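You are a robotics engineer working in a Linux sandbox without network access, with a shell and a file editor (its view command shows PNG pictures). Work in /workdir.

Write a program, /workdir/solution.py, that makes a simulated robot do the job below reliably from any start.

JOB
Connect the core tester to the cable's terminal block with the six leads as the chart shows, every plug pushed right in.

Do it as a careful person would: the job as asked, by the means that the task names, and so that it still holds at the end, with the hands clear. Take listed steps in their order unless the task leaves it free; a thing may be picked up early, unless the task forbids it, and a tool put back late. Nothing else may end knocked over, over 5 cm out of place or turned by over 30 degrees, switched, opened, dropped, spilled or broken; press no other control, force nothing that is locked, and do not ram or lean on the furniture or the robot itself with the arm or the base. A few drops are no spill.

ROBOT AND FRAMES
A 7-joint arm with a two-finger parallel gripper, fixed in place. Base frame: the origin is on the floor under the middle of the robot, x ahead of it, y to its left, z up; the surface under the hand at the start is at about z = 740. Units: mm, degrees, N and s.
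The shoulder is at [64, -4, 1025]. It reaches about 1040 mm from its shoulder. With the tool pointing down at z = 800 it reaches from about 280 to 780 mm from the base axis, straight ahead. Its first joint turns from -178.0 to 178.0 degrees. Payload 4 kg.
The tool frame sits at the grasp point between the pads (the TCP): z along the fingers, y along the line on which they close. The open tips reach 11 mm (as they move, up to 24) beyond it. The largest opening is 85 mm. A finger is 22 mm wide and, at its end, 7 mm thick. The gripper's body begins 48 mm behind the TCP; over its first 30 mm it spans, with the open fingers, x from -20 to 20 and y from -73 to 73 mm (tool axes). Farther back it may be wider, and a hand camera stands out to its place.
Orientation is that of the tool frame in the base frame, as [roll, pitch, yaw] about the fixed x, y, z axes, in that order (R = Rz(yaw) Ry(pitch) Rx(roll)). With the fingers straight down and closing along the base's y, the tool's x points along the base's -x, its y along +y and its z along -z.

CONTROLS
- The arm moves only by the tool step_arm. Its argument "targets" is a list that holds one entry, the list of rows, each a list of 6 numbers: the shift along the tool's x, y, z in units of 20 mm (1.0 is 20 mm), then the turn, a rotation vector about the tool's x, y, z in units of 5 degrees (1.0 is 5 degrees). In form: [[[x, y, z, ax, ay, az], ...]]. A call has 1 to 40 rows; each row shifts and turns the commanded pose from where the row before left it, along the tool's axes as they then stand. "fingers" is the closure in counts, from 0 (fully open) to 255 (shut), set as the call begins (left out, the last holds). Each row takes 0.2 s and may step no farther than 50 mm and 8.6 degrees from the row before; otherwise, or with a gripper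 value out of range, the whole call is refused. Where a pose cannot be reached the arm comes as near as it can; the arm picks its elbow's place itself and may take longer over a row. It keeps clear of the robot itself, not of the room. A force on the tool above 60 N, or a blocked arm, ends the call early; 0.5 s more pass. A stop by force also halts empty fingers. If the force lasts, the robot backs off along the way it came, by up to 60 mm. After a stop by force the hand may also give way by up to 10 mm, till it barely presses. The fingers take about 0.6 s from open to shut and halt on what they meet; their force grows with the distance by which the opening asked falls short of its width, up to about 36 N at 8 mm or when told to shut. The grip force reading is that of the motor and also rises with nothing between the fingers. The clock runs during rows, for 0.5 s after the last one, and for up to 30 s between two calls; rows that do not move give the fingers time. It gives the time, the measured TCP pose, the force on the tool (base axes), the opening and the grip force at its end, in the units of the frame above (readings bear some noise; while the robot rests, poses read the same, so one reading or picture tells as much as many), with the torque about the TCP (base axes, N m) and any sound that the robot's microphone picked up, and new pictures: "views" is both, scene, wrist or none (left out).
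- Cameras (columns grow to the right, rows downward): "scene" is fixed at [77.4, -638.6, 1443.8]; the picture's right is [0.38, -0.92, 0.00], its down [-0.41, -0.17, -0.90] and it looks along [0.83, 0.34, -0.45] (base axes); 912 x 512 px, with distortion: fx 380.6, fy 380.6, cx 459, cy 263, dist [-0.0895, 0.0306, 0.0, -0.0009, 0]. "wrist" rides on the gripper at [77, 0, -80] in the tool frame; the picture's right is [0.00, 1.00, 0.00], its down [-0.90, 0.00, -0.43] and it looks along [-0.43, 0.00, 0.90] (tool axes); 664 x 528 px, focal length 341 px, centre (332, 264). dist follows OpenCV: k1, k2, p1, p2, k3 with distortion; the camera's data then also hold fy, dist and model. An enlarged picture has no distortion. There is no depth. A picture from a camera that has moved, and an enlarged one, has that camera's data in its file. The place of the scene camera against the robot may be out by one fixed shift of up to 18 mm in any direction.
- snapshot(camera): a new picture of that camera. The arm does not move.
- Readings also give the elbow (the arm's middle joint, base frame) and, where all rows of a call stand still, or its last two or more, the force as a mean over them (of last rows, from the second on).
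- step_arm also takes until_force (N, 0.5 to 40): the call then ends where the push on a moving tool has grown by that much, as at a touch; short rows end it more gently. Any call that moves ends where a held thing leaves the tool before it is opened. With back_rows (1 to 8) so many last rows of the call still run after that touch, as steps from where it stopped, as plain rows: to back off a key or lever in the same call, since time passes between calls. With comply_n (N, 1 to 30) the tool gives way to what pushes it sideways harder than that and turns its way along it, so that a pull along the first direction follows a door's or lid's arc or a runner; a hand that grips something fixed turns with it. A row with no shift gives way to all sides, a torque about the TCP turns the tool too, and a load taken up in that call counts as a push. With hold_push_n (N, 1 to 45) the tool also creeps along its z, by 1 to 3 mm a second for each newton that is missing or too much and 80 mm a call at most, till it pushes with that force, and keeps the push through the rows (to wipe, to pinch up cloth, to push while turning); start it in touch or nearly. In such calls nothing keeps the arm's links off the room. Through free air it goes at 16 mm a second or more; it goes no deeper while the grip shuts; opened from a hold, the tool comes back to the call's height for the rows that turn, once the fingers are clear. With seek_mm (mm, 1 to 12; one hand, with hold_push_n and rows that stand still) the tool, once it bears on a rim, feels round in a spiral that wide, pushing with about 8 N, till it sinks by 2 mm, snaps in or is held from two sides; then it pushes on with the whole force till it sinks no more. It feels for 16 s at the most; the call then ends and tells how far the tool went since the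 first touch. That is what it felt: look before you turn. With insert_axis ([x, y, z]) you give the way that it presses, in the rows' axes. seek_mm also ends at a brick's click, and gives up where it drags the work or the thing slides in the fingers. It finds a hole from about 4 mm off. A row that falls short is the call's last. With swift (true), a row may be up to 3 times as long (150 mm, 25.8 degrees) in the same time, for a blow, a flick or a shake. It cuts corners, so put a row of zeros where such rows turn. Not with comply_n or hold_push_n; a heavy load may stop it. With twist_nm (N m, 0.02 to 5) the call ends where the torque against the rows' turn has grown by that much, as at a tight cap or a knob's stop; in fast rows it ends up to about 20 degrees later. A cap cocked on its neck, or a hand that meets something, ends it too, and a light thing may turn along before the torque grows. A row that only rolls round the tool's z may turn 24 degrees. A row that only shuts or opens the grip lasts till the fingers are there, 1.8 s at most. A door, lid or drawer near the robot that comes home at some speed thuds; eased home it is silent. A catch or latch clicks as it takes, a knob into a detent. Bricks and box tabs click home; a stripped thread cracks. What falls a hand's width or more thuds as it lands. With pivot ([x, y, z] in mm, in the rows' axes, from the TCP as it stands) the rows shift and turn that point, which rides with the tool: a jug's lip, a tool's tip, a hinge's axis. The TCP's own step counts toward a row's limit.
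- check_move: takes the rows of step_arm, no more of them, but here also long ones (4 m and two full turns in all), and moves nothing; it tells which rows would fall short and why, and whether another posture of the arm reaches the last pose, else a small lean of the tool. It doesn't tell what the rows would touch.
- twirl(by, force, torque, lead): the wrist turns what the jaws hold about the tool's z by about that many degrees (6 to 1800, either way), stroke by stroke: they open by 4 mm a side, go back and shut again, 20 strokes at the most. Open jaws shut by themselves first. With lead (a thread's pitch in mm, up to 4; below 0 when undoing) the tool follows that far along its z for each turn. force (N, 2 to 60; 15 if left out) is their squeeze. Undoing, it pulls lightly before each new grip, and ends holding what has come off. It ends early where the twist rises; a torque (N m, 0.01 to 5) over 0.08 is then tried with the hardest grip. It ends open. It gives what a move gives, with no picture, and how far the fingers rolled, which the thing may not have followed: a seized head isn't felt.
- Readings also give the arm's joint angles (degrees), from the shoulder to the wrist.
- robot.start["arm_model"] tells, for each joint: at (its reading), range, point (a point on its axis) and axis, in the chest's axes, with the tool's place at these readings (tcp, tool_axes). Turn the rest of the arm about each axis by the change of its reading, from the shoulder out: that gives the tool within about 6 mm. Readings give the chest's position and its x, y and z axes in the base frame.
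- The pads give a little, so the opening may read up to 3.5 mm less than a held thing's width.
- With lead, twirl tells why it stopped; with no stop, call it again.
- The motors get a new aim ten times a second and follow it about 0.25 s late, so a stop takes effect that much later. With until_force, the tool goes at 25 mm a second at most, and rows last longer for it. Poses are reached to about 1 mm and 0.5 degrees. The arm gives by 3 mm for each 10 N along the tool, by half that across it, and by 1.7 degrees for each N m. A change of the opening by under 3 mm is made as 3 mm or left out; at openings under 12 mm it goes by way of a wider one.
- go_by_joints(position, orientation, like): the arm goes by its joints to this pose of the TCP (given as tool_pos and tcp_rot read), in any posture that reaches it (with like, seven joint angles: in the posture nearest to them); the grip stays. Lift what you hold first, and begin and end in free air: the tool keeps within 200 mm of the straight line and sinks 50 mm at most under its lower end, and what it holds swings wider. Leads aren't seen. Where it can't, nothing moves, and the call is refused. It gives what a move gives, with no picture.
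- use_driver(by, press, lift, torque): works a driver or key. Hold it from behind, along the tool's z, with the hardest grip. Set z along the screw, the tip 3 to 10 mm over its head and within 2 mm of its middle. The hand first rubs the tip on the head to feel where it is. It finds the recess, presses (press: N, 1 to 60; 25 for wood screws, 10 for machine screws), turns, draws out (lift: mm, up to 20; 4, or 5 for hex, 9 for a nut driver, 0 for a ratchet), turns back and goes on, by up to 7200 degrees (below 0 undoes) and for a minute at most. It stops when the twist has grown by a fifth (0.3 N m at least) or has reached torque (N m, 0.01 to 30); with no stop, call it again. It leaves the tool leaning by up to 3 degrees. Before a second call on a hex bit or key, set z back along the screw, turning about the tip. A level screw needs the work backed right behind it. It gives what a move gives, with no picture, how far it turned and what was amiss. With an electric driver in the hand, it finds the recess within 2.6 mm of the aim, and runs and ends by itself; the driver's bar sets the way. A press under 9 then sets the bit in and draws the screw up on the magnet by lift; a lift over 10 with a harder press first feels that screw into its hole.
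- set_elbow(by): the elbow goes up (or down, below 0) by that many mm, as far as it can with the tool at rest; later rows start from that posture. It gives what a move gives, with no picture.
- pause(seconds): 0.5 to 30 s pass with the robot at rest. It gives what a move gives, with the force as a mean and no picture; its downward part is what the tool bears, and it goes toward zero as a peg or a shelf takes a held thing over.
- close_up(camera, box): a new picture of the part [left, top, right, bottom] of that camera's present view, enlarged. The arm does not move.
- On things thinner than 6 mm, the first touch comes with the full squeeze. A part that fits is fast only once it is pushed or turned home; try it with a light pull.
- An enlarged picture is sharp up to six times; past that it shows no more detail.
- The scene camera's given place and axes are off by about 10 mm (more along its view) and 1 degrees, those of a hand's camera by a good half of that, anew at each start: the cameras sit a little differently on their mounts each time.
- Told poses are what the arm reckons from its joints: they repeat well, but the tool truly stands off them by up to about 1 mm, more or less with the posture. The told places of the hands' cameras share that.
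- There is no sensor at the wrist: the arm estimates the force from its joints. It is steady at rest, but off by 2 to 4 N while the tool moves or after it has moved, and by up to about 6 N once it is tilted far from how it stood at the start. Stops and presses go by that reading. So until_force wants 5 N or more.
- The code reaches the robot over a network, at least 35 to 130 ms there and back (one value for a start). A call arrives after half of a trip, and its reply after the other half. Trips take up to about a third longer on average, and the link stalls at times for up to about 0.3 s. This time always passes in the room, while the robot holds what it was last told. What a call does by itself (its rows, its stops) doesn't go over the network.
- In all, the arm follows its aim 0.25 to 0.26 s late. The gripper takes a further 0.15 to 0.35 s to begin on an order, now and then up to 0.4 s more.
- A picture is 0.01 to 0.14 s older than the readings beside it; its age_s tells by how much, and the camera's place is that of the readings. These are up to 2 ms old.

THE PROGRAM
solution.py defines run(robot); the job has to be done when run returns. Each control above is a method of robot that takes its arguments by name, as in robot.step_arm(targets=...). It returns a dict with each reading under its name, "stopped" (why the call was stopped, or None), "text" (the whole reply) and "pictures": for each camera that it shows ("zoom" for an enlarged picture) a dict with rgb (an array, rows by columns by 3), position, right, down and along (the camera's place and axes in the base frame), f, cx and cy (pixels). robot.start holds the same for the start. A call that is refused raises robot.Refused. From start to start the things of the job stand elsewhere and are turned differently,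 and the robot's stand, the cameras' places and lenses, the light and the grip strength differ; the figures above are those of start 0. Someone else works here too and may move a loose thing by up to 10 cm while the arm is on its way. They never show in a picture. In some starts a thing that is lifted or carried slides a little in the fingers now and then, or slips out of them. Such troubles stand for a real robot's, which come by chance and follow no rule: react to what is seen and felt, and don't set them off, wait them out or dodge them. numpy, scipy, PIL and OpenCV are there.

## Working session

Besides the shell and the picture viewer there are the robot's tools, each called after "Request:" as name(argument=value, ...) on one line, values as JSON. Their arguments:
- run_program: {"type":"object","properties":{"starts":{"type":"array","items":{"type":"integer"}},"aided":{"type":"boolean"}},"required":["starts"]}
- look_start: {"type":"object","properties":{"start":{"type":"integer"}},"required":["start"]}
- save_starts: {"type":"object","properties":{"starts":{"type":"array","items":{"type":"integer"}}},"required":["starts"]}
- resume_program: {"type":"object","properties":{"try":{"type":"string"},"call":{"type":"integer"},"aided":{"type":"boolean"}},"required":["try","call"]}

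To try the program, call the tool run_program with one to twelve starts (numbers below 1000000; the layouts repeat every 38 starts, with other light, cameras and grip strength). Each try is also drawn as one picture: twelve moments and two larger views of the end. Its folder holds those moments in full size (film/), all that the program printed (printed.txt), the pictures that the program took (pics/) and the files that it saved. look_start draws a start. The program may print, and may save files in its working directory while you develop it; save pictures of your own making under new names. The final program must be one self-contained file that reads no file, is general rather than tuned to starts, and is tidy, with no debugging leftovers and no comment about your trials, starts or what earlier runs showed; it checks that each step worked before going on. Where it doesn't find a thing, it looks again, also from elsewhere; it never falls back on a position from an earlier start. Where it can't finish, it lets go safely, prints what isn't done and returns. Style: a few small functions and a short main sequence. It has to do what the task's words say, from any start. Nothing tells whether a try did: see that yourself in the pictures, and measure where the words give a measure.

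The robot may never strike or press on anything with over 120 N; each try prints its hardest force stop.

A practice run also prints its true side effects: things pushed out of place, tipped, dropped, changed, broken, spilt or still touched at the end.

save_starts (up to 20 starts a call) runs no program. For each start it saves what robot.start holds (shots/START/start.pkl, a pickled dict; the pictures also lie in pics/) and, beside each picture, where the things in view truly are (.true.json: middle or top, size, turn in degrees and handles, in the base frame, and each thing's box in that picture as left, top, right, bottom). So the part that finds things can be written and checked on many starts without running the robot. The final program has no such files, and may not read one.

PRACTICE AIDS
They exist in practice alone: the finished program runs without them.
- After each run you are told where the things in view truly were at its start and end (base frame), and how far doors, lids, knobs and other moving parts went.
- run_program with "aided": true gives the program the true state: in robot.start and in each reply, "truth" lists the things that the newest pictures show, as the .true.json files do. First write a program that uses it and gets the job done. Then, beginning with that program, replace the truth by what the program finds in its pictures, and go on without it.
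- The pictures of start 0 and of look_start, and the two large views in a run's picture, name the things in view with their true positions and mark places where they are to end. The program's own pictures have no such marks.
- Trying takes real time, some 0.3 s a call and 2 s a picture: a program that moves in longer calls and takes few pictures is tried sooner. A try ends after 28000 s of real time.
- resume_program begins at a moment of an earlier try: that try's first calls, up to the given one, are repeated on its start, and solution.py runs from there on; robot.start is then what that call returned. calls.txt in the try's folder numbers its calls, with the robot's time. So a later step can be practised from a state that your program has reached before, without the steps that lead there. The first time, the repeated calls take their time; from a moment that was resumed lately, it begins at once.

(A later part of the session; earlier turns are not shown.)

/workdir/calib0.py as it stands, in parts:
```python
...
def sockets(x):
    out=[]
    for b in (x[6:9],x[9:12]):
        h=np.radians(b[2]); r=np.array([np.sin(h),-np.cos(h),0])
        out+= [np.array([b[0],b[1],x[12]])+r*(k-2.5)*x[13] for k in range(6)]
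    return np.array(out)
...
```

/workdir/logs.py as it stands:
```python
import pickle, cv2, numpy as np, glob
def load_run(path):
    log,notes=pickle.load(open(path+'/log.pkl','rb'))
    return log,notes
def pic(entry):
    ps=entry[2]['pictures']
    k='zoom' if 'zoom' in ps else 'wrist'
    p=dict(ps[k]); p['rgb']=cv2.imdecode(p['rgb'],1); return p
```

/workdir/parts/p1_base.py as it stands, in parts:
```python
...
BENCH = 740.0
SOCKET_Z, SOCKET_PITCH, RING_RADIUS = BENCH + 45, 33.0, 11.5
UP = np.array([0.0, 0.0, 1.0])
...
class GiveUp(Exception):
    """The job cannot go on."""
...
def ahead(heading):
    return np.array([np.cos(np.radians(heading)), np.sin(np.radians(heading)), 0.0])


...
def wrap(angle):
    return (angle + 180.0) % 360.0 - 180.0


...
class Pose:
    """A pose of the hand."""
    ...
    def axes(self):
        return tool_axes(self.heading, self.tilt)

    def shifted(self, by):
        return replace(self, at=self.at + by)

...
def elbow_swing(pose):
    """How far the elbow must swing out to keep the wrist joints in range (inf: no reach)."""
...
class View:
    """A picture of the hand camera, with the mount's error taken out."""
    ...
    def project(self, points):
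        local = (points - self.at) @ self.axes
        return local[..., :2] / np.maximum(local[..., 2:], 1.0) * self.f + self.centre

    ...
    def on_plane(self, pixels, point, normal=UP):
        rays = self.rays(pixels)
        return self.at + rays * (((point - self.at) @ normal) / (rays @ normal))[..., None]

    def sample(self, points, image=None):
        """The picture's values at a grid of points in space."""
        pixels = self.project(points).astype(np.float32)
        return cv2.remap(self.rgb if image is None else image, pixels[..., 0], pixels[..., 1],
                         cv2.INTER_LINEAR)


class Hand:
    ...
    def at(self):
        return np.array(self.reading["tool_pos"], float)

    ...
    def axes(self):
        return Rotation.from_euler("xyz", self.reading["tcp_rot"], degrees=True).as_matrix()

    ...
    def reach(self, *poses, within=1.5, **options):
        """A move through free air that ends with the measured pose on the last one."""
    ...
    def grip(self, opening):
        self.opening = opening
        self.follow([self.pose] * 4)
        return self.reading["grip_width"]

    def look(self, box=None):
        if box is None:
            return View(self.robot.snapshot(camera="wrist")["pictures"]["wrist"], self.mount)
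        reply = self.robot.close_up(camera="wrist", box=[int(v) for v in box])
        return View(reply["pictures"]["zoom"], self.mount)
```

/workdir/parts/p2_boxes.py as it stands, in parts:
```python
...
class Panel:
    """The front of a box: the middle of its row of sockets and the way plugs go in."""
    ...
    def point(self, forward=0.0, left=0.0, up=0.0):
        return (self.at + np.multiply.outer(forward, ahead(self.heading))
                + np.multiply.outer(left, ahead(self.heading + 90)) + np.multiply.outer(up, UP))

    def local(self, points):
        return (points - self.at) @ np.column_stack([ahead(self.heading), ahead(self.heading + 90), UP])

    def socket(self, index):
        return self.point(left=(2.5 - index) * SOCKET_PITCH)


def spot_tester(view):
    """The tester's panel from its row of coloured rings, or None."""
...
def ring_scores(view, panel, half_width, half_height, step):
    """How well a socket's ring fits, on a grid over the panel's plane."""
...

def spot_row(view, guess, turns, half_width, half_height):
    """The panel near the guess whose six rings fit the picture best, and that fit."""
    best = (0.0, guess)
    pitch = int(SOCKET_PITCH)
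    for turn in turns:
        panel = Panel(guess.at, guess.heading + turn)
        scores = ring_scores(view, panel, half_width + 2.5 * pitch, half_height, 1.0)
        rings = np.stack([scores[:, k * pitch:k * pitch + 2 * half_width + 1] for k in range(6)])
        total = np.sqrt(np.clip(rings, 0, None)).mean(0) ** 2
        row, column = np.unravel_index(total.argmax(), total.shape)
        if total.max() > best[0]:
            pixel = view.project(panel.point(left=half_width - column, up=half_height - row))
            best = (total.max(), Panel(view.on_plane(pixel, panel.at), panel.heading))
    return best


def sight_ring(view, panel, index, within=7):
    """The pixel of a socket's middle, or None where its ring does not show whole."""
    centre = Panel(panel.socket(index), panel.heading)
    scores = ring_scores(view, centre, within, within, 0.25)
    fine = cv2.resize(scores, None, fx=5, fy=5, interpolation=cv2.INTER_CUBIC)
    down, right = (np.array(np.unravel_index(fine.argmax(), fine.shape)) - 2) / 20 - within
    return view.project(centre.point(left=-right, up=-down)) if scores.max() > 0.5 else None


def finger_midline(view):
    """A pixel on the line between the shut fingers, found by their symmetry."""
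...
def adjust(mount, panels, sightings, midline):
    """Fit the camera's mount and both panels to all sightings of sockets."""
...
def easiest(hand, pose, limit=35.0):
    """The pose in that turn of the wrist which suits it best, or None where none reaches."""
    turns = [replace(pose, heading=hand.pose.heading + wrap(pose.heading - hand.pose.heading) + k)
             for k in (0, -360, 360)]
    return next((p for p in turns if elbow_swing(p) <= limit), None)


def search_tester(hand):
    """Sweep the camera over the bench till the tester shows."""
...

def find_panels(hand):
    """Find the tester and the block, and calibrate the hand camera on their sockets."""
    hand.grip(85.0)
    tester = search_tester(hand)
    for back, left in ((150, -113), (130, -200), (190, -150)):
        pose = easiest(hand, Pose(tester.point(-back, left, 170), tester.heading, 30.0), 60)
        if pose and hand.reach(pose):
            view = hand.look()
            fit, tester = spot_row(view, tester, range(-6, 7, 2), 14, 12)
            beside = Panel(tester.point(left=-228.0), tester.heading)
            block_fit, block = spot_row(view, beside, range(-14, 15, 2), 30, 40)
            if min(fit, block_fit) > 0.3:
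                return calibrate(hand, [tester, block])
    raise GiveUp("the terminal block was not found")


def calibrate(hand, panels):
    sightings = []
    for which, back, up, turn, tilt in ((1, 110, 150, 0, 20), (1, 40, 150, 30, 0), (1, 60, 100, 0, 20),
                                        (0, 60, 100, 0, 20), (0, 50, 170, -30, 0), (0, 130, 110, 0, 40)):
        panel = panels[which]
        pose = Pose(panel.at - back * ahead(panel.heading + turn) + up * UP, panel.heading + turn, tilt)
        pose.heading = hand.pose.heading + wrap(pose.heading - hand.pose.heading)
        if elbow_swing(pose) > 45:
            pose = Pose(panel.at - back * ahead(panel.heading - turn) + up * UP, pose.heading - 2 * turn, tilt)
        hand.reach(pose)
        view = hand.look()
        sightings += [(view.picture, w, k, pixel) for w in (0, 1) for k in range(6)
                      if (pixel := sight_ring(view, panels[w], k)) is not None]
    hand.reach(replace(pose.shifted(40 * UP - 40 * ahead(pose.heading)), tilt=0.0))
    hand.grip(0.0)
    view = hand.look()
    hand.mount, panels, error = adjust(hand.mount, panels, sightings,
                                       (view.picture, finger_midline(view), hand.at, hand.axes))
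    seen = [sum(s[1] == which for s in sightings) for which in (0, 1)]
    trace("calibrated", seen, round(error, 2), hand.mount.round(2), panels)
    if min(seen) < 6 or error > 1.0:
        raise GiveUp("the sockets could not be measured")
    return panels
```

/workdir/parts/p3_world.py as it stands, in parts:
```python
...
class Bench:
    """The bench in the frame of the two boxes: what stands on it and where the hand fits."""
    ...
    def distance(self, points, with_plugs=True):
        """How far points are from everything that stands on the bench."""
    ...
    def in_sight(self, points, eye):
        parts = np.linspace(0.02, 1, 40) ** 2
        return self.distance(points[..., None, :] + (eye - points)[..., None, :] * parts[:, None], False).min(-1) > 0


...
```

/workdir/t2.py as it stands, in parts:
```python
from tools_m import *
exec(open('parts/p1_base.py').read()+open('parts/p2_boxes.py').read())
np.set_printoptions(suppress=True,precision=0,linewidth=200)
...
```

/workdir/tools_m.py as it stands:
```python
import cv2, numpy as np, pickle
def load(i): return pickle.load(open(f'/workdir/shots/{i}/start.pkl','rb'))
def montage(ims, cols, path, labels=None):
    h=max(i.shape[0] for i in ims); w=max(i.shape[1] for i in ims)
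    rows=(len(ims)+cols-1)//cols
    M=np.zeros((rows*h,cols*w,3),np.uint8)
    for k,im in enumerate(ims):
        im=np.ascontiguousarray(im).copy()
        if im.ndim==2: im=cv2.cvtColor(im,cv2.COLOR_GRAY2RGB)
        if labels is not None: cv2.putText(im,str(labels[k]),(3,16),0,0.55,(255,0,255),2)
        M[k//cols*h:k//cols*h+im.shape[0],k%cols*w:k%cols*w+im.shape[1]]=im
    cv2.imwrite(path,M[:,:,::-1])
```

```bash
cd /workdir && cat > sol.py <<'EOF'
import glob
_src=''.join(open(f).read() for f in sorted(glob.glob('/workdir/parts/p[0-9]*.py')))
def trace(*a): pass
def note(*a,**k): pass
exec(compile(_src,'parts','exec'))
EOF
cat > data.py <<'EOF'
from logs import *
import sol, numpy as np
DIRS={}
for d in sorted(glob.glob('/workdir/runs/00[789]_start*')+glob.glob('/workdir/runs/010_start*')):
    DIRS[int(d.split('start')[1])%38]=d
def get(layout):
    log,notes=load_run(DIRS[layout])
    b=[kw for i,t,kw in notes if t=='bench'][0]
    bench=sol.Bench(*[sol.Panel(np.array(a),h) for a,h in b['panels']])
    views=[(t,kw,sol.View(pic(log[i]),b['mount']),log[i-1][2]) for i,t,kw in notes if t in('survey','close')]
    T={}
    for e in log:
        for t in e[2].get('truth',[]) or []:
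            if 'plug' in t['name']: T[(t['name'],tuple(np.round(t['centre'],0)))]=t
    plugs=[]
    for t in T.values():
        if not any(p['name']==t['name'] and np.linalg.norm(np.subtract(p['centre'],t['centre']))<4 for p in plugs): plugs.append(t)
    return bench,views,plugs,b['mount'],log
EOF
python3 - <<'EOF'
from data import *
import re
for L in range(38):
    bench,views,plugs,mount,log=get(L)
    try: line=[l for l in open(DIRS[L]+'/trace.txt') if l.startswith('calib')][0][11:26]
    except: line=''
    gap=np.linalg.norm(bench.panels[0].at-bench.panels[1].at)
    print(L,line,mount.round(1),'gap %.1f'%gap,[round(p.heading,1) for p in bench.panels],round(bench.frame.heading,1),bench.frame.at[:2].round(),len(plugs),sum(v[0]=='survey' for v in views))
EOF
```

```text
0  [-1.7  3.2  1.2  0.3 -0.2 -0.1] gap 226.2 [np.float64(-0.0), np.float64(-0.1)] -0.1 [610. 250.] 12 7
1 [27, 29] 0.18 [ [-3.9 -3.9 -3.6 -0.4  0.3  0.1] gap 226.0 [np.float64(44.9), np.float64(45.0)] 45.0 [501. 502.] 10 7
2 [23, 26] 0.11 [ [-1.3 -3.1 -2.3  0.2 -0.  -0.5] gap 226.0 [np.float64(-0.1), np.float64(-0.1)] -0.2 [560.  50.] 10 7
3  [-3.9 -3.   9.9 -0.1  0.1  0.1] gap 226.0 [np.float64(45.1), np.float64(45.0)] 45.0 [430. 432.] 10 7
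4 [18, 16] 0.15 [ [-4.8  3.9 16.4 -0.2  0.5 -0.1] gap 226.0 [np.float64(45.0), np.float64(45.0)] 45.1 [466. 467.] 10 7
5 [27, 27] 0.16 [ [-0.1  0.4 -0.6  0.1  0.1 -0.1] gap 225.6 [np.float64(-0.1), np.float64(-0.2)] -0.1 [560. 100.] 10 7
6 [20, 16] 0.13 [ [ -1.5   4.9 -10.3  -0.1  -0.2   0.3] gap 225.9 [np.float64(44.9), np.float64(44.9)] 45.0 [467. 467.] 10 7
7 [24, 36] 0.1 [  [ 5.2 -9.1 -5.  -0.1  0.  -0.5] gap 226.0 [np.float64(45.0), np.float64(44.9)] 44.9 [501. 431.] 10 7
8 [28, 28] 0.27 [ [-0.6  1.3  0.2 -0.1 -0.1 -0.3] gap 225.9 [np.float64(0.0), np.float64(0.1)] 0.1 [560. 100.] 12 7
9 [26, 27] 0.12 [ [-1.7 -0.3  6.2 -0.3  0.3  0.3] gap 226.0 [np.float64(45.0), np.float64(44.9)] 45.0 [431. 431.] 10 7
10 [20, 19] 0.13 [ [-3.9  0.3 10.2 -0.1 -0.8 -0.8] gap 225.8 [np.float64(45.3), np.float64(45.1)] 45.1 [431. 431.] 10 7
11 [25, 25] 0.1 [  [ 1.6  7.  -2.7  0.4  0.2  0.6] gap 225.8 [np.float64(45.0), np.float64(45.0)] 45.0 [432. 502.] 10 7
12 [22, 21] 0.17 [ [-0.9 -4.2  5.3 -0.1 -0.   0.2] gap 226.4 [np.float64(0.1), np.float64(-0.1)] 0.0 [561.  50.] 10 7
13 [29, 27] 0.13 [ [-1.7  4.5 -0.3  0.5  0.  -0.3] gap 225.8 [np.float64(-0.1), np.float64(-0.1)] -0.1 [660. 100.] 10 7
14 [20, 17] 0.09 [ [-5.6  7.2 -0.3 -0.3 -0.6  0.5] gap 225.2 [np.float64(45.0), np.float64(45.0)] 45.0 [465. 466.] 10 7
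15 [18, 18] 0.08 [ [-1.2 -6.9 -6.4  0.7  0.  -0.1] gap 225.7 [np.float64(44.9), np.float64(45.0)] 45.0 [395. 465.] 10 7
16 [19, 18] 0.08 [ [ 2.3 -1.4 -5.   0.3  0.   0.3] gap 225.9 [np.float64(44.9), np.float64(44.9)] 44.9 [432. 432.] 10 7
17 [21, 27] 0.13 [ [ 2.3 -0.7 -2.8 -0.   0.2 -0.1] gap 225.8 [np.float64(45.0), np.float64(45.1)] 45.0 [431. 432.] 10 7
18 [24, 19] 0.08 [ [ 3.8 -2.2  2.7 -0.   0.4  0.8] gap 226.0 [np.float64(-0.1), np.float64(-0.2)] -0.2 [560.  -1.] 10 7
19 [29, 27] 0.13 [ [ 0.2  4.2  2.3 -0.2  0.4 -0.3] gap 226.2 [np.float64(-0.0), np.float64(-0.1)] -0.0 [560.   0.] 10 7
20 [26, 26] 0.14 [ [ 0.9  1.8  5.8 -0.3  0.  -0.1] gap 225.4 [np.float64(-0.1), np.float64(0.0)] -0.1 [560. 100.] 10 7
21 [27, 25] 0.06 [ [-0.9 -0.6  4.5  0.3  0.3  0.2] gap 225.9 [np.float64(45.0), np.float64(45.0)] 45.0 [502. 431.] 10 7
22 [28, 26] 0.14 [ [-2.7  5.  -0.5 -0.1  0.3 -0.2] gap 225.6 [np.float64(-0.0), np.float64(0.0)] 0.0 [559. -50.] 10 7
23 [28, 26] 0.08 [ [ 1.1  0.9  1.2 -0.1  0.   0.4] gap 225.9 [np.float64(-0.0), np.float64(-0.1)] -0.0 [560.  50.] 10 7
24 [25, 26] 0.15 [ [ 2.   1.4  8.3 -0.5  0.2  0.5] gap 225.9 [np.float64(45.1), np.float64(45.0)] 45.1 [431. 432.] 10 7
25 [12, 12] 0.2 [  [ 1.2  7.1 -4.6 -0.2  0.2 -0.1] gap 258.2 [np.float64(44.8), np.float64(45.4)] 45.0 [442. 418.] 10 7
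26 [25, 28] 0.17 [ [-0.3 -1.5  6.3 -0.  -0.2 -0.3] gap 225.7 [np.float64(0.0), np.float64(-0.0)] 0.0 [610. 150.] 10 7
27 [20, 23] 0.14 [ [ 2.3  4.9 -5.   0.1 -0.7  0.5] gap 226.5 [np.float64(44.9), np.float64(45.0)] 44.9 [392. 475.] 10 7
28 [25, 26] 0.15 [ [-0.1 -0.9  2.5  0.4 -0.5 -0.2] gap 226.4 [np.float64(0.1), np.float64(-0.0)] 0.0 [560.   0.] 11 7
29 [29, 27] 0.09 [ [ 2.3  2.4 -2.4 -0.   0.5  0.2] gap 226.1 [np.float64(45.0), np.float64(45.0)] 45.0 [396. 467.] 10 7
30 [21, 36] 0.1 [  [ 0.8 -1.3 -4.1 -0.2 -0.2  0.7] gap 226.0 [np.float64(44.9), np.float64(44.9)] 44.9 [468. 467.] 10 7
31 [19, 17] 0.18 [ [-1.9 -6.1  0.9  0.2 -0.1  0.1] gap 226.1 [np.float64(-0.0), np.float64(0.0)] -0.1 [560.  50.] 10 7
32 [25, 26] 0.14 [ [ 0.2  2.3 -6.4  0.2 -0.5  0.3] gap 226.0 [np.float64(-0.2), np.float64(-0.4)] -0.2 [559.  -1.] 11 7
33 [27, 27] 0.12 [ [-1.7  1.4  3.9  0.3  0.2  0.1] gap 226.1 [np.float64(45.0), np.float64(45.0)] 45.1 [537. 467.] 10 7
34 [22, 22] 0.1 [  [  2.7  -2.4 -12.9  -0.    0.5  -0.2] gap 225.9 [np.float64(45.0), np.float64(45.1)] 45.0 [360. 502.] 10 7
35 [25, 20] 0.08 [ [ 0.5  2.3  5.2 -0.2 -0.  -0.5] gap 226.1 [np.float64(0.0), np.float64(-0.1)] 0.0 [609. 150.] 10 7
36 [28, 27] 0.13 [ [ 1.6  0.8 -7.  -0.2  0.5 -0.4] gap 225.8 [np.float64(-0.2), np.float64(0.0)] -0.0 [559.  50.] 10 7
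37 [27, 27] 0.15 [ [-2.1 -1.4  3.1 -0.2  0.4 -0. ] gap 226.1 [np.float64(45.0), np.float64(44.9)] 45.0 [466. 396.] 10 7
```

```bash
cd /workdir && python3 - <<'EOF'
from data import *
from tools_m import montage
bench,views,plugs,mount,log=get(25)
ims=[]
for e in log:
    if e[0]=='snapshot':
        v=sol.View(pic(e),mount); im=v.rgb.copy()
        for p in bench.panels:
            for k in range(6):
                cv2.circle(im,tuple(int(x) for x in v.project(p.socket(k))),3,(255,0,255),-1)
        ims.append(im)
print(len(ims))
montage([cv2.resize(i,None,fx=.75,fy=.75) for i in ims[:8]],4,'tmp/a.png')
EOF
```

```text
17
```

View /workdir/tmp/a.png

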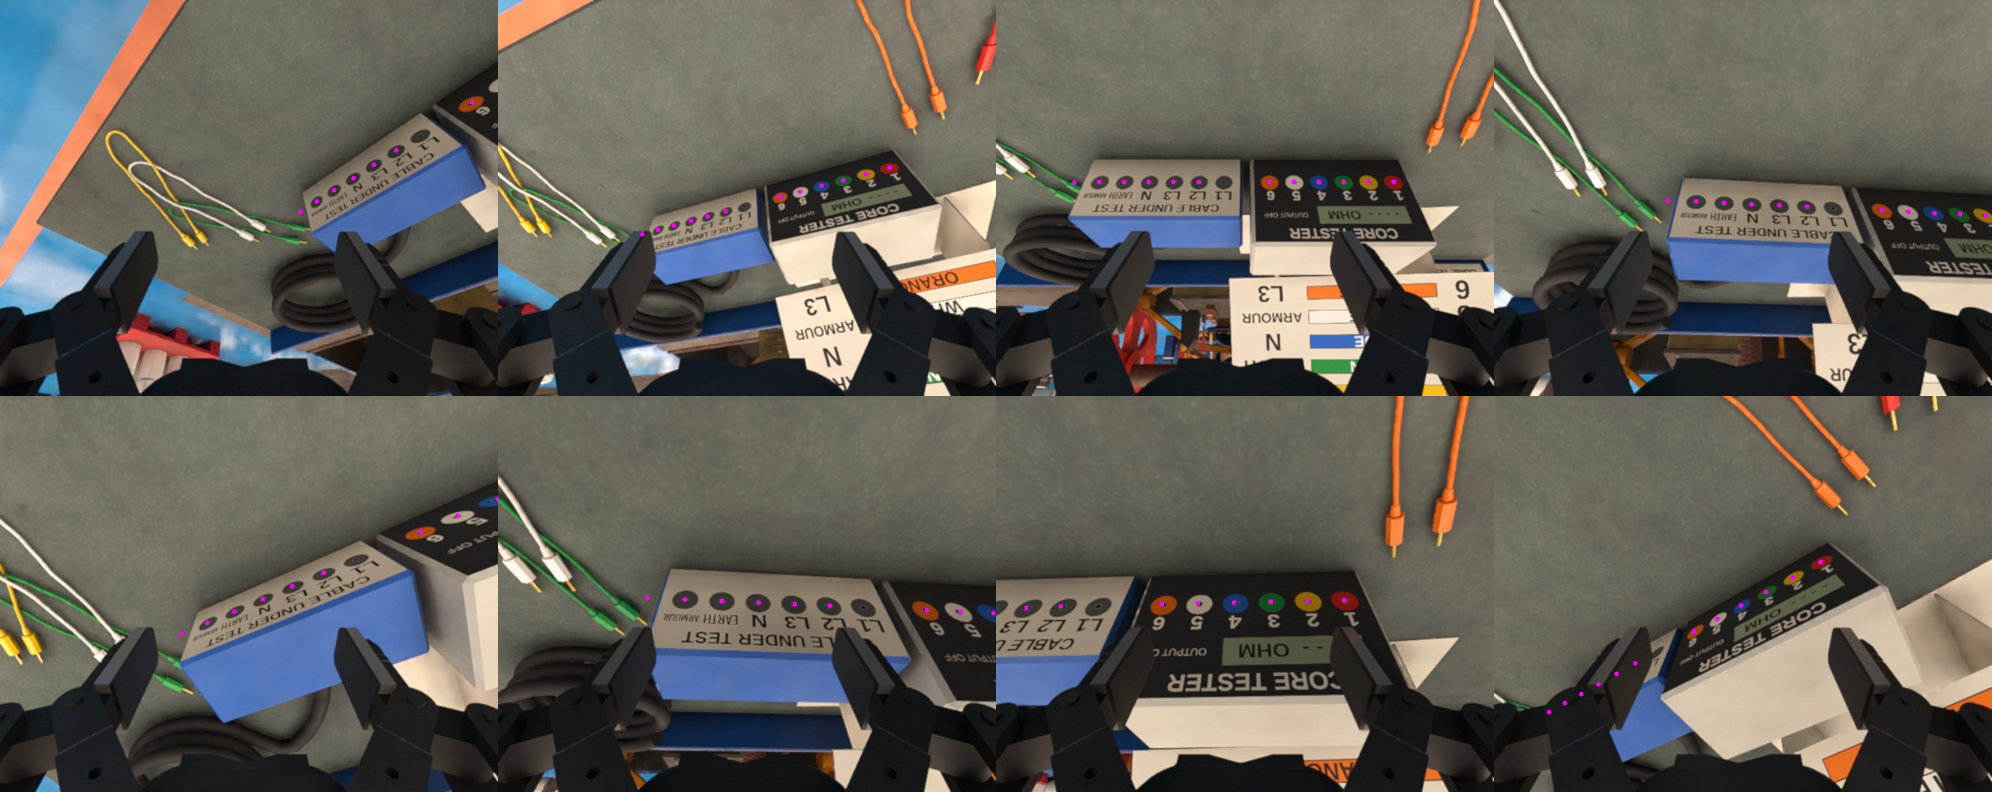

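```bash
cd /workdir && python3 - <<'EOF'
from data import *
from sol import *
import time
for L in range(38):
    bench,views,plugs,mount,log=get(L)
    snaps=[View(pic(e),np.zeros(6)) for e in log if e[0]=='snapshot']
    for k,v in enumerate(snaps):
        t=spot_tester(v)
        if t: break
    v=snaps[k+1]
    fit,t2=spot_row(v,t,range(-6,7,2),14,12)
    beside=Panel(t2.point(left=-228.),t2.heading)
    bf,b=spot_row(v,beside,range(-14,15,2),30,40)
    f=bench.panels[0]
    print(L,k,f.local(t.at).round(),round(t.heading-f.heading),'|',round(fit,2),f.local(t2.at).round(),round(t2.heading-f.heading),'|',round(bf,2),f.local(b.at).round(),round(b.heading-f.heading))
EOF
```

```text
0 0 [-1.  4.  0.] 0 | 0.82 [-2.  3.  0.] 0 | 0.93 [  -4. -222.    0.] 0
1 0 [ 0. -0.  0.] 0 | 0.85 [3. 1. 0.] 0 | 0.94 [   4. -224.    0.] 0
2 0 [6. 1. 0.] -1 | 0.83 [8. 3. 0.] -1 | 0.92 [   6. -226.    0.] -1
3 1 [6. 6. 0.] 0 | 0.6 [3. 7. 0.] 2 | 0.47 [   3. -229.    0.] -2
4 0 [-3.  8.  0.] 0 | 0.58 [-10.   4.   0.] 2 | 0.58 [ -10. -228.    0.] -2
5 0 [-1. -1.  0.] 0 | 0.84 [ 1. -2.  0.] 0 | 0.93 [  -1. -227.    0.] 0
6 0 [-9.  1.  0.] 1 | 0.62 [-9. -4.  0.] -1 | 0.44 [  -7. -217.    0.] 5
7 1 [10. -9.  0.] -1 | 0.86 [17. -2.  0.] -1 | 0.89 [  12. -232.    0.] -1
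8 0 [-1.  2.  0.] 0 | 0.85 [-2.  1.  0.] 0 | 0.91 [  -3. -223.    0.] 0
9 1 [-3.  3.  0.] 0 | 0.83 [-4.  0.  0.] 0 | 0.89 [  -3. -228.    0.] 0
10 1 [ 6. 13.  0.] -1 | 0.44 [-0. 13.  0.] 1 | 0.73 [  -5. -218.    0.] -3
11 0 [-10.  -4.   0.] 1 | 0.65 [-9. -6.  0.] -1 | 0.63 [  -5. -227.    0.] 3
12 0 [6. 1. 0.] 0 | 0.59 [4. 3. 0.] 2 | 0.51 [   8. -230.    0.] -2
13 0 [-1.  1.  0.] -1 | 0.86 [-3.  1.  0.] -1 | 0.89 [  -5. -222.    0.] -1
14 1 [-11.  12.   0.] 0 | 0.79 [-17.   5.   0.] 0 | 0.61 [ -14. -212.    0.] 2
15 1 [16. -3.  0.] 0 | 0.81 [18.  3.  0.] 0 | 0.79 [  17. -227.    0.] -2
16 1 [ 2. -5.  0.] 1 | 0.81 [ 5. -2.  0.] 1 | 0.91 [   7. -228.    0.] 1
17 0 [ 0. -4.  0.] 0 | 0.79 [ 3. -3.  0.] 0 | 0.91 [   1. -228.    0.] 0
18 0 [ 4. -8.  0.] 1 | 0.83 [ 1. -4.  0.] 1 | 0.74 [   5. -235.    0.] 1
19 0 [-9. -2.  0.] 0 | 0.8 [-8. -5.  0.] 0 | 0.9 [  -9. -228.    0.] 0
20 0 [-5. -1.  0.] 0 | 0.81 [-6. -1.  0.] 0 | 0.91 [  -7. -226.    0.] 0
21 0 [ 4. -1.  0.] 0 | 0.83 [3. 1. 0.] 0 | 0.78 [   5. -230.    0.] -2
22 0 [-6.  2.  0.] 0 | 0.82 [-7. -1.  0.] 0 | 0.88 [  -7. -223.    0.] 0
23 0 [-1. -1.  0.] 1 | 0.84 [-4. -2.  0.] 1 | 0.93 [  -1. -228.    0.] 1
24 1 [-8.  1.  0.] 0 | 0.84 [-9. -4.  0.] 0 | 0.92 [  -6. -231.    0.] 0
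25 1 [-11.  -3.   0.] 0 | 0.6 [-12.  -7.   0.] -2 | 0.44 [ -11. -254.    0.] 4
26 0 [5. 4. 0.] -1 | 0.65 [3. 5. 0.] 1 | 0.64 [   1. -226.    0.] -3
27 1 [-4. -0.  0.] 1 | 0.82 [-8. -2.  0.] 1 | 0.74 [  -5. -221.    0.] 3
28 0 [6. 3. 0.] 0 | 0.72 [6. 5. 0.] 2 | 0.68 [   5. -226.    0.] -2
29 0 [-5. -7.  0.] 0 | 0.76 [-4. -8.  0.] 0 | 0.9 [  -2. -230.    0.] 0
30 1 [-4.  1.  0.] 1 | 0.74 [-1. -1.  0.] 1 | 0.9 [   4. -225.    0.] 1
31 0 [10.  2.  0.] 0 | 0.7 [11.  6.  0.] 2 | 0.53 [  12. -228.    0.] -2
32 0 [-2.  5.  0.] 0 | 0.7 [-4. -1.  0.] 0 | 0.65 [  -2. -220.    0.] 2
33 0 [3. 1. 0.] 0 | 0.76 [-1.  1.  0.] 0 | 0.86 [  -0. -227.    0.] 0
34 0 [  0. -14.   0.] 0 | 0.59 [ 6. -8.  0.] -2 | 0.58 [   4. -262.    0.] 2
35 0 [-8. -4.  0.] -1 | 0.87 [-4.  1.  0.] -1 | 0.94 [  -8. -226.    0.] -1
36 0 [-4. -5.  0.] 0 | 0.72 [-3. -7.  0.] -2 | 0.55 [  -5. -227.    0.] 2
37 0 [-0.  0.  0.] 0 | 0.84 [-0. -0.  0.] 0 | 0.9 [  -0. -228.    0.] 0
```

```bash
cd /workdir && python3 - <<'EOF'
s=open('parts/p2_boxes.py').read()
a=s.index('def spot_row'); b=s.index('def sight_ring')
s=s[:a]+'''def spot_row(view, guess):
    """How well six rings fit the picture near the guess, and the panel where they fit best."""
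    best, pitch, within = (0.0, guess), int(SOCKET_PITCH), 14
    for forward in range(-18, 19, 6):
        for turn in (-3, 0, 3):
            panel = Panel(guess.point(forward), guess.heading + turn)
            scores = ring_scores(view, panel, within + 2.5 * pitch, 40, 1.0)
            rings = np.stack([scores[:, k * pitch:k * pitch + 2 * within + 1] for k in range(6)])
            total = np.sqrt(np.clip(rings, 0, None)).mean(0) ** 2
            row, column = np.unravel_index(total.argmax(), total.shape)
            if total.max() > best[0]:
                pixel = view.project(panel.point(left=within - column, up=40 - row))
                best = (total.max(), Panel(view.on_plane(pixel, panel.at), panel.heading))
    return best


'''+s[b:]
a=s.index('def find_panels')
s=s[:a]+'''def find_panels(hand):
    """Find the tester and the block beside it, and calibrate the hand camera on their sockets."""
    hand.grip(85.0)
    tester = search_tester(hand)
    for back, left in ((150, -113), (130, -200), (190, -150)):
        pose = easiest(hand, Pose(tester.point(-back, left, 170), tester.heading, 30.0), 60)
        if pose and hand.reach(pose):
            view = hand.look()
            fit, tester = spot_row(view, tester)
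            block_fit, block = spot_row(view, Panel(tester.point(left=-BOX_SPACING), tester.heading))
            panels = min(fit, block_fit) > 0.3 and calibrate(hand, [tester, block])
            if panels:
                return panels
    raise GiveUp("the sockets of the tester and the block could not be measured")


def calibrate(hand, panels):
    """Look at the sockets from several sides; the panels as measured, or None."""
    pictures = []
    for which, back, up, turn, tilt in ((1, 110, 150, 0, 20), (1, 40, 150, 30, 0), (1, 60, 100, 0, 20),
                                        (0, 60, 100, 0, 20), (0, 50, 170, -30, 0), (0, 130, 110, 0, 40)):
        middle, heading = panels[which].at, hand.pose.heading + wrap(panels[which].heading - hand.pose.heading)
        poses = [Pose(middle - back * ahead(h) + up * UP, h, tilt) for h in (heading + turn, heading - turn)]
        hand.reach(poses[0] if elbow_swing(poses[0]) <= 45 else poses[1])
        pictures.append(hand.look().picture)
    hand.reach(replace(hand.pose.shifted(40 * UP - 40 * ahead(hand.pose.heading)), tilt=0.0))
    hand.grip(0.0)
    view = hand.look()
    midline = view.picture, finger_midline(view), hand.at, hand.axes
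    hand.grip(85.0)
    for within in (13, 5):
        sightings = [(picture, w, k, pixel) for picture in pictures for w in (0, 1) for k in range(6)
                     if (pixel := sight_ring(View(picture, hand.mount), panels[w], k, within)) is not None]
        hand.mount, panels, error = adjust(hand.mount, panels, sightings, midline)
    trace("calibrated", len(sightings), round(error, 2), hand.mount.round(2), panels)
    return panels if error < 1.0 and len({s[1:3] for s in sightings}) == 12 else None


'''
open('parts/p2_boxes.py','w').write(s)
s=open('parts/p1_base.py').read()
s=s.replace("UP = np","BOX_SPACING = 226.0\nUP = np")
open('parts/p1_base.py','w').write(s)
EOF
cat > t_cal.py <<'EOF'
from data import *
from sol import *
import time
for L in range(38):
    bench,views,plugs,mount0,log=get(L)
    es=[(i,e) for i,e in enumerate(log) if e[0]=='snapshot']
    snaps=[View(pic(e),np.zeros(6)) for i,e in es]
    t0=time.time()
    for k,v in enumerate(snaps):
        t=spot_tester(v)
        if t: break
    v=snaps[k+1]
    fit,t2=spot_row(v,t)
    bf,b=spot_row(v,Panel(t2.point(left=-226.),t2.heading))
    pictures=[s.picture for s in snaps[k+2:k+8]]
    v=snaps[k+8]; r=log[es[k+8][0]-1][2]
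    midline=v.picture,finger_midline(v),np.array(r['tool_pos']),Rotation.from_euler('xyz',r['tcp_rot'],degrees=True).as_matrix()
    mount=np.zeros(6); panels=[t2,b]; n=[]
    for within in (13,5):
        sightings = [(picture, w, k, pixel) for picture in pictures for w in (0, 1) for k in range(6)
                     if (pixel := sight_ring(View(picture, mount), panels[w], k, within)) is not None]
        mount, panels, error = adjust(mount, panels, sightings, midline); n.append(len(sightings))
    f=panels[0]
    print(L,round(fit,2),round(bf,2),f.local(t2.at).round()[:2],f.local(b.at).round()[:2],n,len({s[1:3] for s in sightings}),round(error,2),f.local(panels[1].at).round(1)[:2],(mount-mount0).round(1),round(time.time()-t0,1))
    pickle.dump((mount,[(p.at,p.heading) for p in panels]),open(DIRS[L]+'/cal.pkl','wb'))
EOF
python3 t_cal.py; sed -i "s|    bench=sol.Bench|    import os\n    if os.path.exists(DIRS[layout]+'/cal.pkl'): b['mount'],b['panels']=pickle.load(open(DIRS[layout]+'/cal.pkl','rb'))\n    bench=sol.Bench|" data.py
```

```text
0 0.83 0.92 [-3.  3.] [  -4. -223.] [53, 55] 12 0.14 [  -0.4 -226.2] [ 0.1 -0.5 -0.1 -0.1 -0.   0. ] 1.5
1 0.86 0.94 [2. 1.] [   3. -224.] [56, 56] 12 0.15 [   0.4 -226. ] [-0. -0. -0. -0. -0. -0.] 1.5
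2 0.83 0.92 [9. 3.] [   6. -226.] [56, 57] 12 0.09 [-2.00e-01 -2.26e+02] [-0.1 -0.2 -0.1 -0.   0.1 -0. ] 1.6
3 0.86 0.92 [2. 7.] [   4. -228.] [56, 56] 12 0.18 [ 1.000e-01 -2.258e+02] [ 0.  -0.   0.2 -0.  -0.  -0. ] 1.6
4 0.8 0.91 [-10.   4.] [ -11. -227.] [41, 49] 12 0.11 [ 2.000e-01 -2.259e+02] [0.  0.6 0.7 0.  0.1 0.1] 1.6
5 0.84 0.93 [ 1. -2.] [  -1. -227.] [54, 54] 12 0.15 [ 2.000e-01 -2.256e+02] [-0.  0. -0.  0. -0. -0.] 1.4
6 0.88 0.93 [-8. -3.] [  -6. -217.] [55, 56] 12 0.13 [   0.  -226.2] [ 0.2 -0.2 -0.9 -0.1 -0.1 -0. ] 1.6
7 0.86 0.93 [17. -2.] [  13. -233.] [60, 60] 11 0.09 [-2.000e-01 -2.259e+02] [-0.  -0.2 -0.  -0.   0.  -0. ] 1.6
8 0.85 0.91 [-2.  1.] [  -3. -223.] [56, 56] 12 0.27 [ 2.000e-01 -2.259e+02] [ 0.1 -0.2 -0.  -0.  -0.   0. ] 1.6
9 0.83 0.92 [-4.  1.] [  -2. -228.] [53, 53] 12 0.13 [   0. -226.] [ 0.  0. -0.  0. -0.  0.] 1.6
10 0.82 0.92 [-0. 13.] [  -5. -218.] [44, 55] 12 0.14 [-1.000e-01 -2.257e+02] [ 0.1  0.3 -0.5  0.2 -0.1  0. ] 1.7
11 0.81 0.92 [-8. -6.] [  -5. -226.] [53, 53] 12 0.11 [   0.3 -225.8] [-0.  -0.4 -0.1 -0.1  0.  -0. ] 1.6
12 0.74 0.86 [5. 4.] [   6. -229.] [50, 54] 12 0.14 [  -0.  -226.1] [-0.1 -0.3  0.  -0.   0.  -0. ] 1.7
13 0.86 0.93 [-3.  1.] [  -4. -223.] [56, 56] 12 0.12 [  -0.  -225.8] [ 0.  -0.1 -0.  -0.  -0.  -0. ] 1.8
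14 0.81 0.91 [-17.   5.] [ -14. -212.] [40, 56] 12 0.07 [-1.000e-01 -2.258e+02] [ 0.1  0.3 -0.4  0.  -0.1 -0. ] 1.6
15 0.82 0.92 [17.  3.] [  16. -228.] [36, 57] 12 0.11 [  -0.  -225.8] [-0.3  0.8  1.   0.   0.2 -0. ] 1.8
16 0.81 0.92 [ 6. -3.] [   8. -229.] [54, 55] 12 0.15 [   0.4 -225.9] [-0.2 -0.9 -0.5 -0.1  0.1 -0.1] 1.7
17 0.8 0.91 [ 3. -4.] [   2. -229.] [54, 54] 12 0.13 [   0.4 -225.9] [-0.1  0.  -0.3  0.   0.1 -0. ] 1.6
18 0.86 0.93 [ 1. -5.] [   6. -236.] [49, 56] 12 0.09 [-1.00e-01 -2.26e+02] [-0.1  0.4  0.5  0.   0.   0. ] 1.6
19 0.86 0.91 [-8. -5.] [ -10. -228.] [56, 56] 12 0.12 [-1.000e-01 -2.263e+02] [ 0.  -0.   0.1 -0.1 -0.  -0. ] 1.7
20 0.81 0.91 [-6. -0.] [  -8. -226.] [52, 52] 12 0.12 [  -0.  -225.4] [-0.  -0.   0.2 -0.  -0.  -0. ] 1.6
21 0.87 0.94 [3. 1.] [   4. -230.] [55, 55] 12 0.08 [   0.  -225.8] [-0.   0.   0.1  0.   0.   0. ] 1.6
22 0.84 0.93 [-8. -1.] [  -9. -222.] [57, 57] 12 0.13 [   0.  -225.7] [ 0.   0.3  0.4 -0.  -0.  -0. ] 1.7
23 0.84 0.93 [-4. -2.] [  -1. -227.] [54, 54] 12 0.09 [ 1.000e-01 -2.259e+02] [ 0.   0.1  0.   0.  -0.  -0. ] 1.4
24 0.84 0.92 [-9. -4.] [  -6. -231.] [53, 53] 12 0.11 [ 2.000e-01 -2.259e+02] [ 0.   0.3  0.1  0.  -0.   0. ] 1.7
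25 0.8 0.91 [-13.  -8.] [ -14. -223.] [50, 51] 12 0.09 [ 1.000e-01 -2.259e+02] [-0.2  0.3 -1.5 -0.   0.1  0. ] 1.5
26 0.85 0.92 [3. 5.] [   1. -226.] [55, 55] 12 0.15 [ 2.000e-01 -2.257e+02] [-0.  -0.2  0.  -0.   0.  -0. ] 1.6
27 0.82 0.9 [-8. -0.] [  -5. -219.] [56, 57] 12 0.38 [-1.00e-01 -2.26e+02] [ 0.2  1.1 -0.1  0.3 -0.3  0. ] 1.9
28 0.86 0.91 [6. 6.] [   5. -225.] [56, 56] 12 0.17 [   0.  -226.2] [ 0.  -0.1 -0.2  0.  -0.   0. ] 1.6
29 0.84 0.91 [-3. -8.] [  -2. -231.] [55, 55] 12 0.1 [   0.  -226.1] [ 0.  0. -0.  0.  0.  0.] 1.6
30 0.82 0.9 [-2. -2.] [   3. -226.] [57, 57] 11 0.11 [-1.00e-01 -2.26e+02] [-0.   0.2  0.   0.   0.   0. ] 1.5
31 0.81 0.9 [12.  7.] [  12. -228.] [53, 56] 12 0.15 [   0.  -225.9] [-0.1  0.   0.5 -0.1  0.1 -0. ] 1.6
32 0.72 0.87 [-3.  0.] [  -2. -220.] [55, 57] 12 0.14 [  -0.  -226.1] [ 0.   0.1 -0.1  0.  -0.  -0. ] 1.5
33 0.82 0.92 [-0.  1.] [   0. -227.] [54, 54] 12 0.13 [ 1.000e-01 -2.261e+02] [ 0.  0. -0.  0. -0.  0.] 1.5
34 0.82 0.91 [  5. -10.] [   3. -229.] [54, 57] 12 0.15 [   0. -226.] [-0.1 -0.7 -0.4 -0.1  0.1 -0. ] 1.7
35 0.87 0.94 [-4.  1.] [  -8. -226.] [54, 54] 12 0.1 [-1.00e-01 -2.26e+02] [-0.   0.   0.3 -0.   0.  -0. ] 1.5
36 0.84 0.93 [-2. -8.] [  -4. -227.] [57, 57] 12 0.12 [ 2.00e-01 -2.26e+02] [-0.  -0.6 -0.2 -0.1  0.  -0. ] 1.5
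37 0.84 0.92 [-0. -0.] [   0. -228.] [54, 54] 12 0.14 [ 1.000e-01 -2.261e+02] [-0. -0. -0. -0.  0.  0.] 1.5
```

```bash
cd /workdir && sed -i 's/len({s\[1:3\] for s in sightings}) == 12/len({s[1:3] for s in sightings}) >= 10/' parts/p2_boxes.py && cat > mos.py <<'EOF'
from data import *
from sol import *
from tools_m import montage
def mosaic(bench,views,step=2.0):
    u=np.arange(200,-330,-step); v=np.arange(640,-640,-step)
    P=bench.frame.point(u[:,None],v[None],4.0)
    out=np.zeros(P.shape[:2]+(3,),np.uint8); best=np.zeros(P.shape[:2])
    free=bench.distance(P,False)>0
    for view in views:
        px=view.project(P); d=np.linalg.norm(P-view.at,axis=-1)
        ok=(px[...,0]>1)&(px[...,0]<662)&(px[...,1]>1)&(px[...,1]<300)&(((P-view.at)@view.axes[:,2])>0)
        Pc=P[::6,::6]; s=cv2.resize(np.uint8(bench.in_sight(Pc+[0,0,1],view.at)),P.shape[1::-1],interpolation=cv2.INTER_NEAREST)
        q=ok*(0.01+s)/d*(view.at[2]-BENCH)/d
        m=q>best; out[m]=view.sample(P)[m]; best[m]=q[m]
    out[~free]=out[~free]//3
    return out
if __name__=='__main__':
    import sys
    for name,Ls in (('a',range(0,15)),('b',range(15,30)),('c',range(30,38))):
        ims=[]
        for L in Ls:
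            bench,views,plugs,mount,log=get(L)
            im=mosaic(bench,[v[2] for v in views if v[0]=='survey'])
            b=bench.frame.local(np.array([0,0,740.])); 
            cv2.circle(im,(int((640-b[1])/2),int((200-b[0])/2)),400,(255,255,255),1)
            ims.append(im)
        montage(ims,3,f'tmp/mos_{name}.png',list(Ls))
EOF
python3 mos.py
```

```text
(no output)
```

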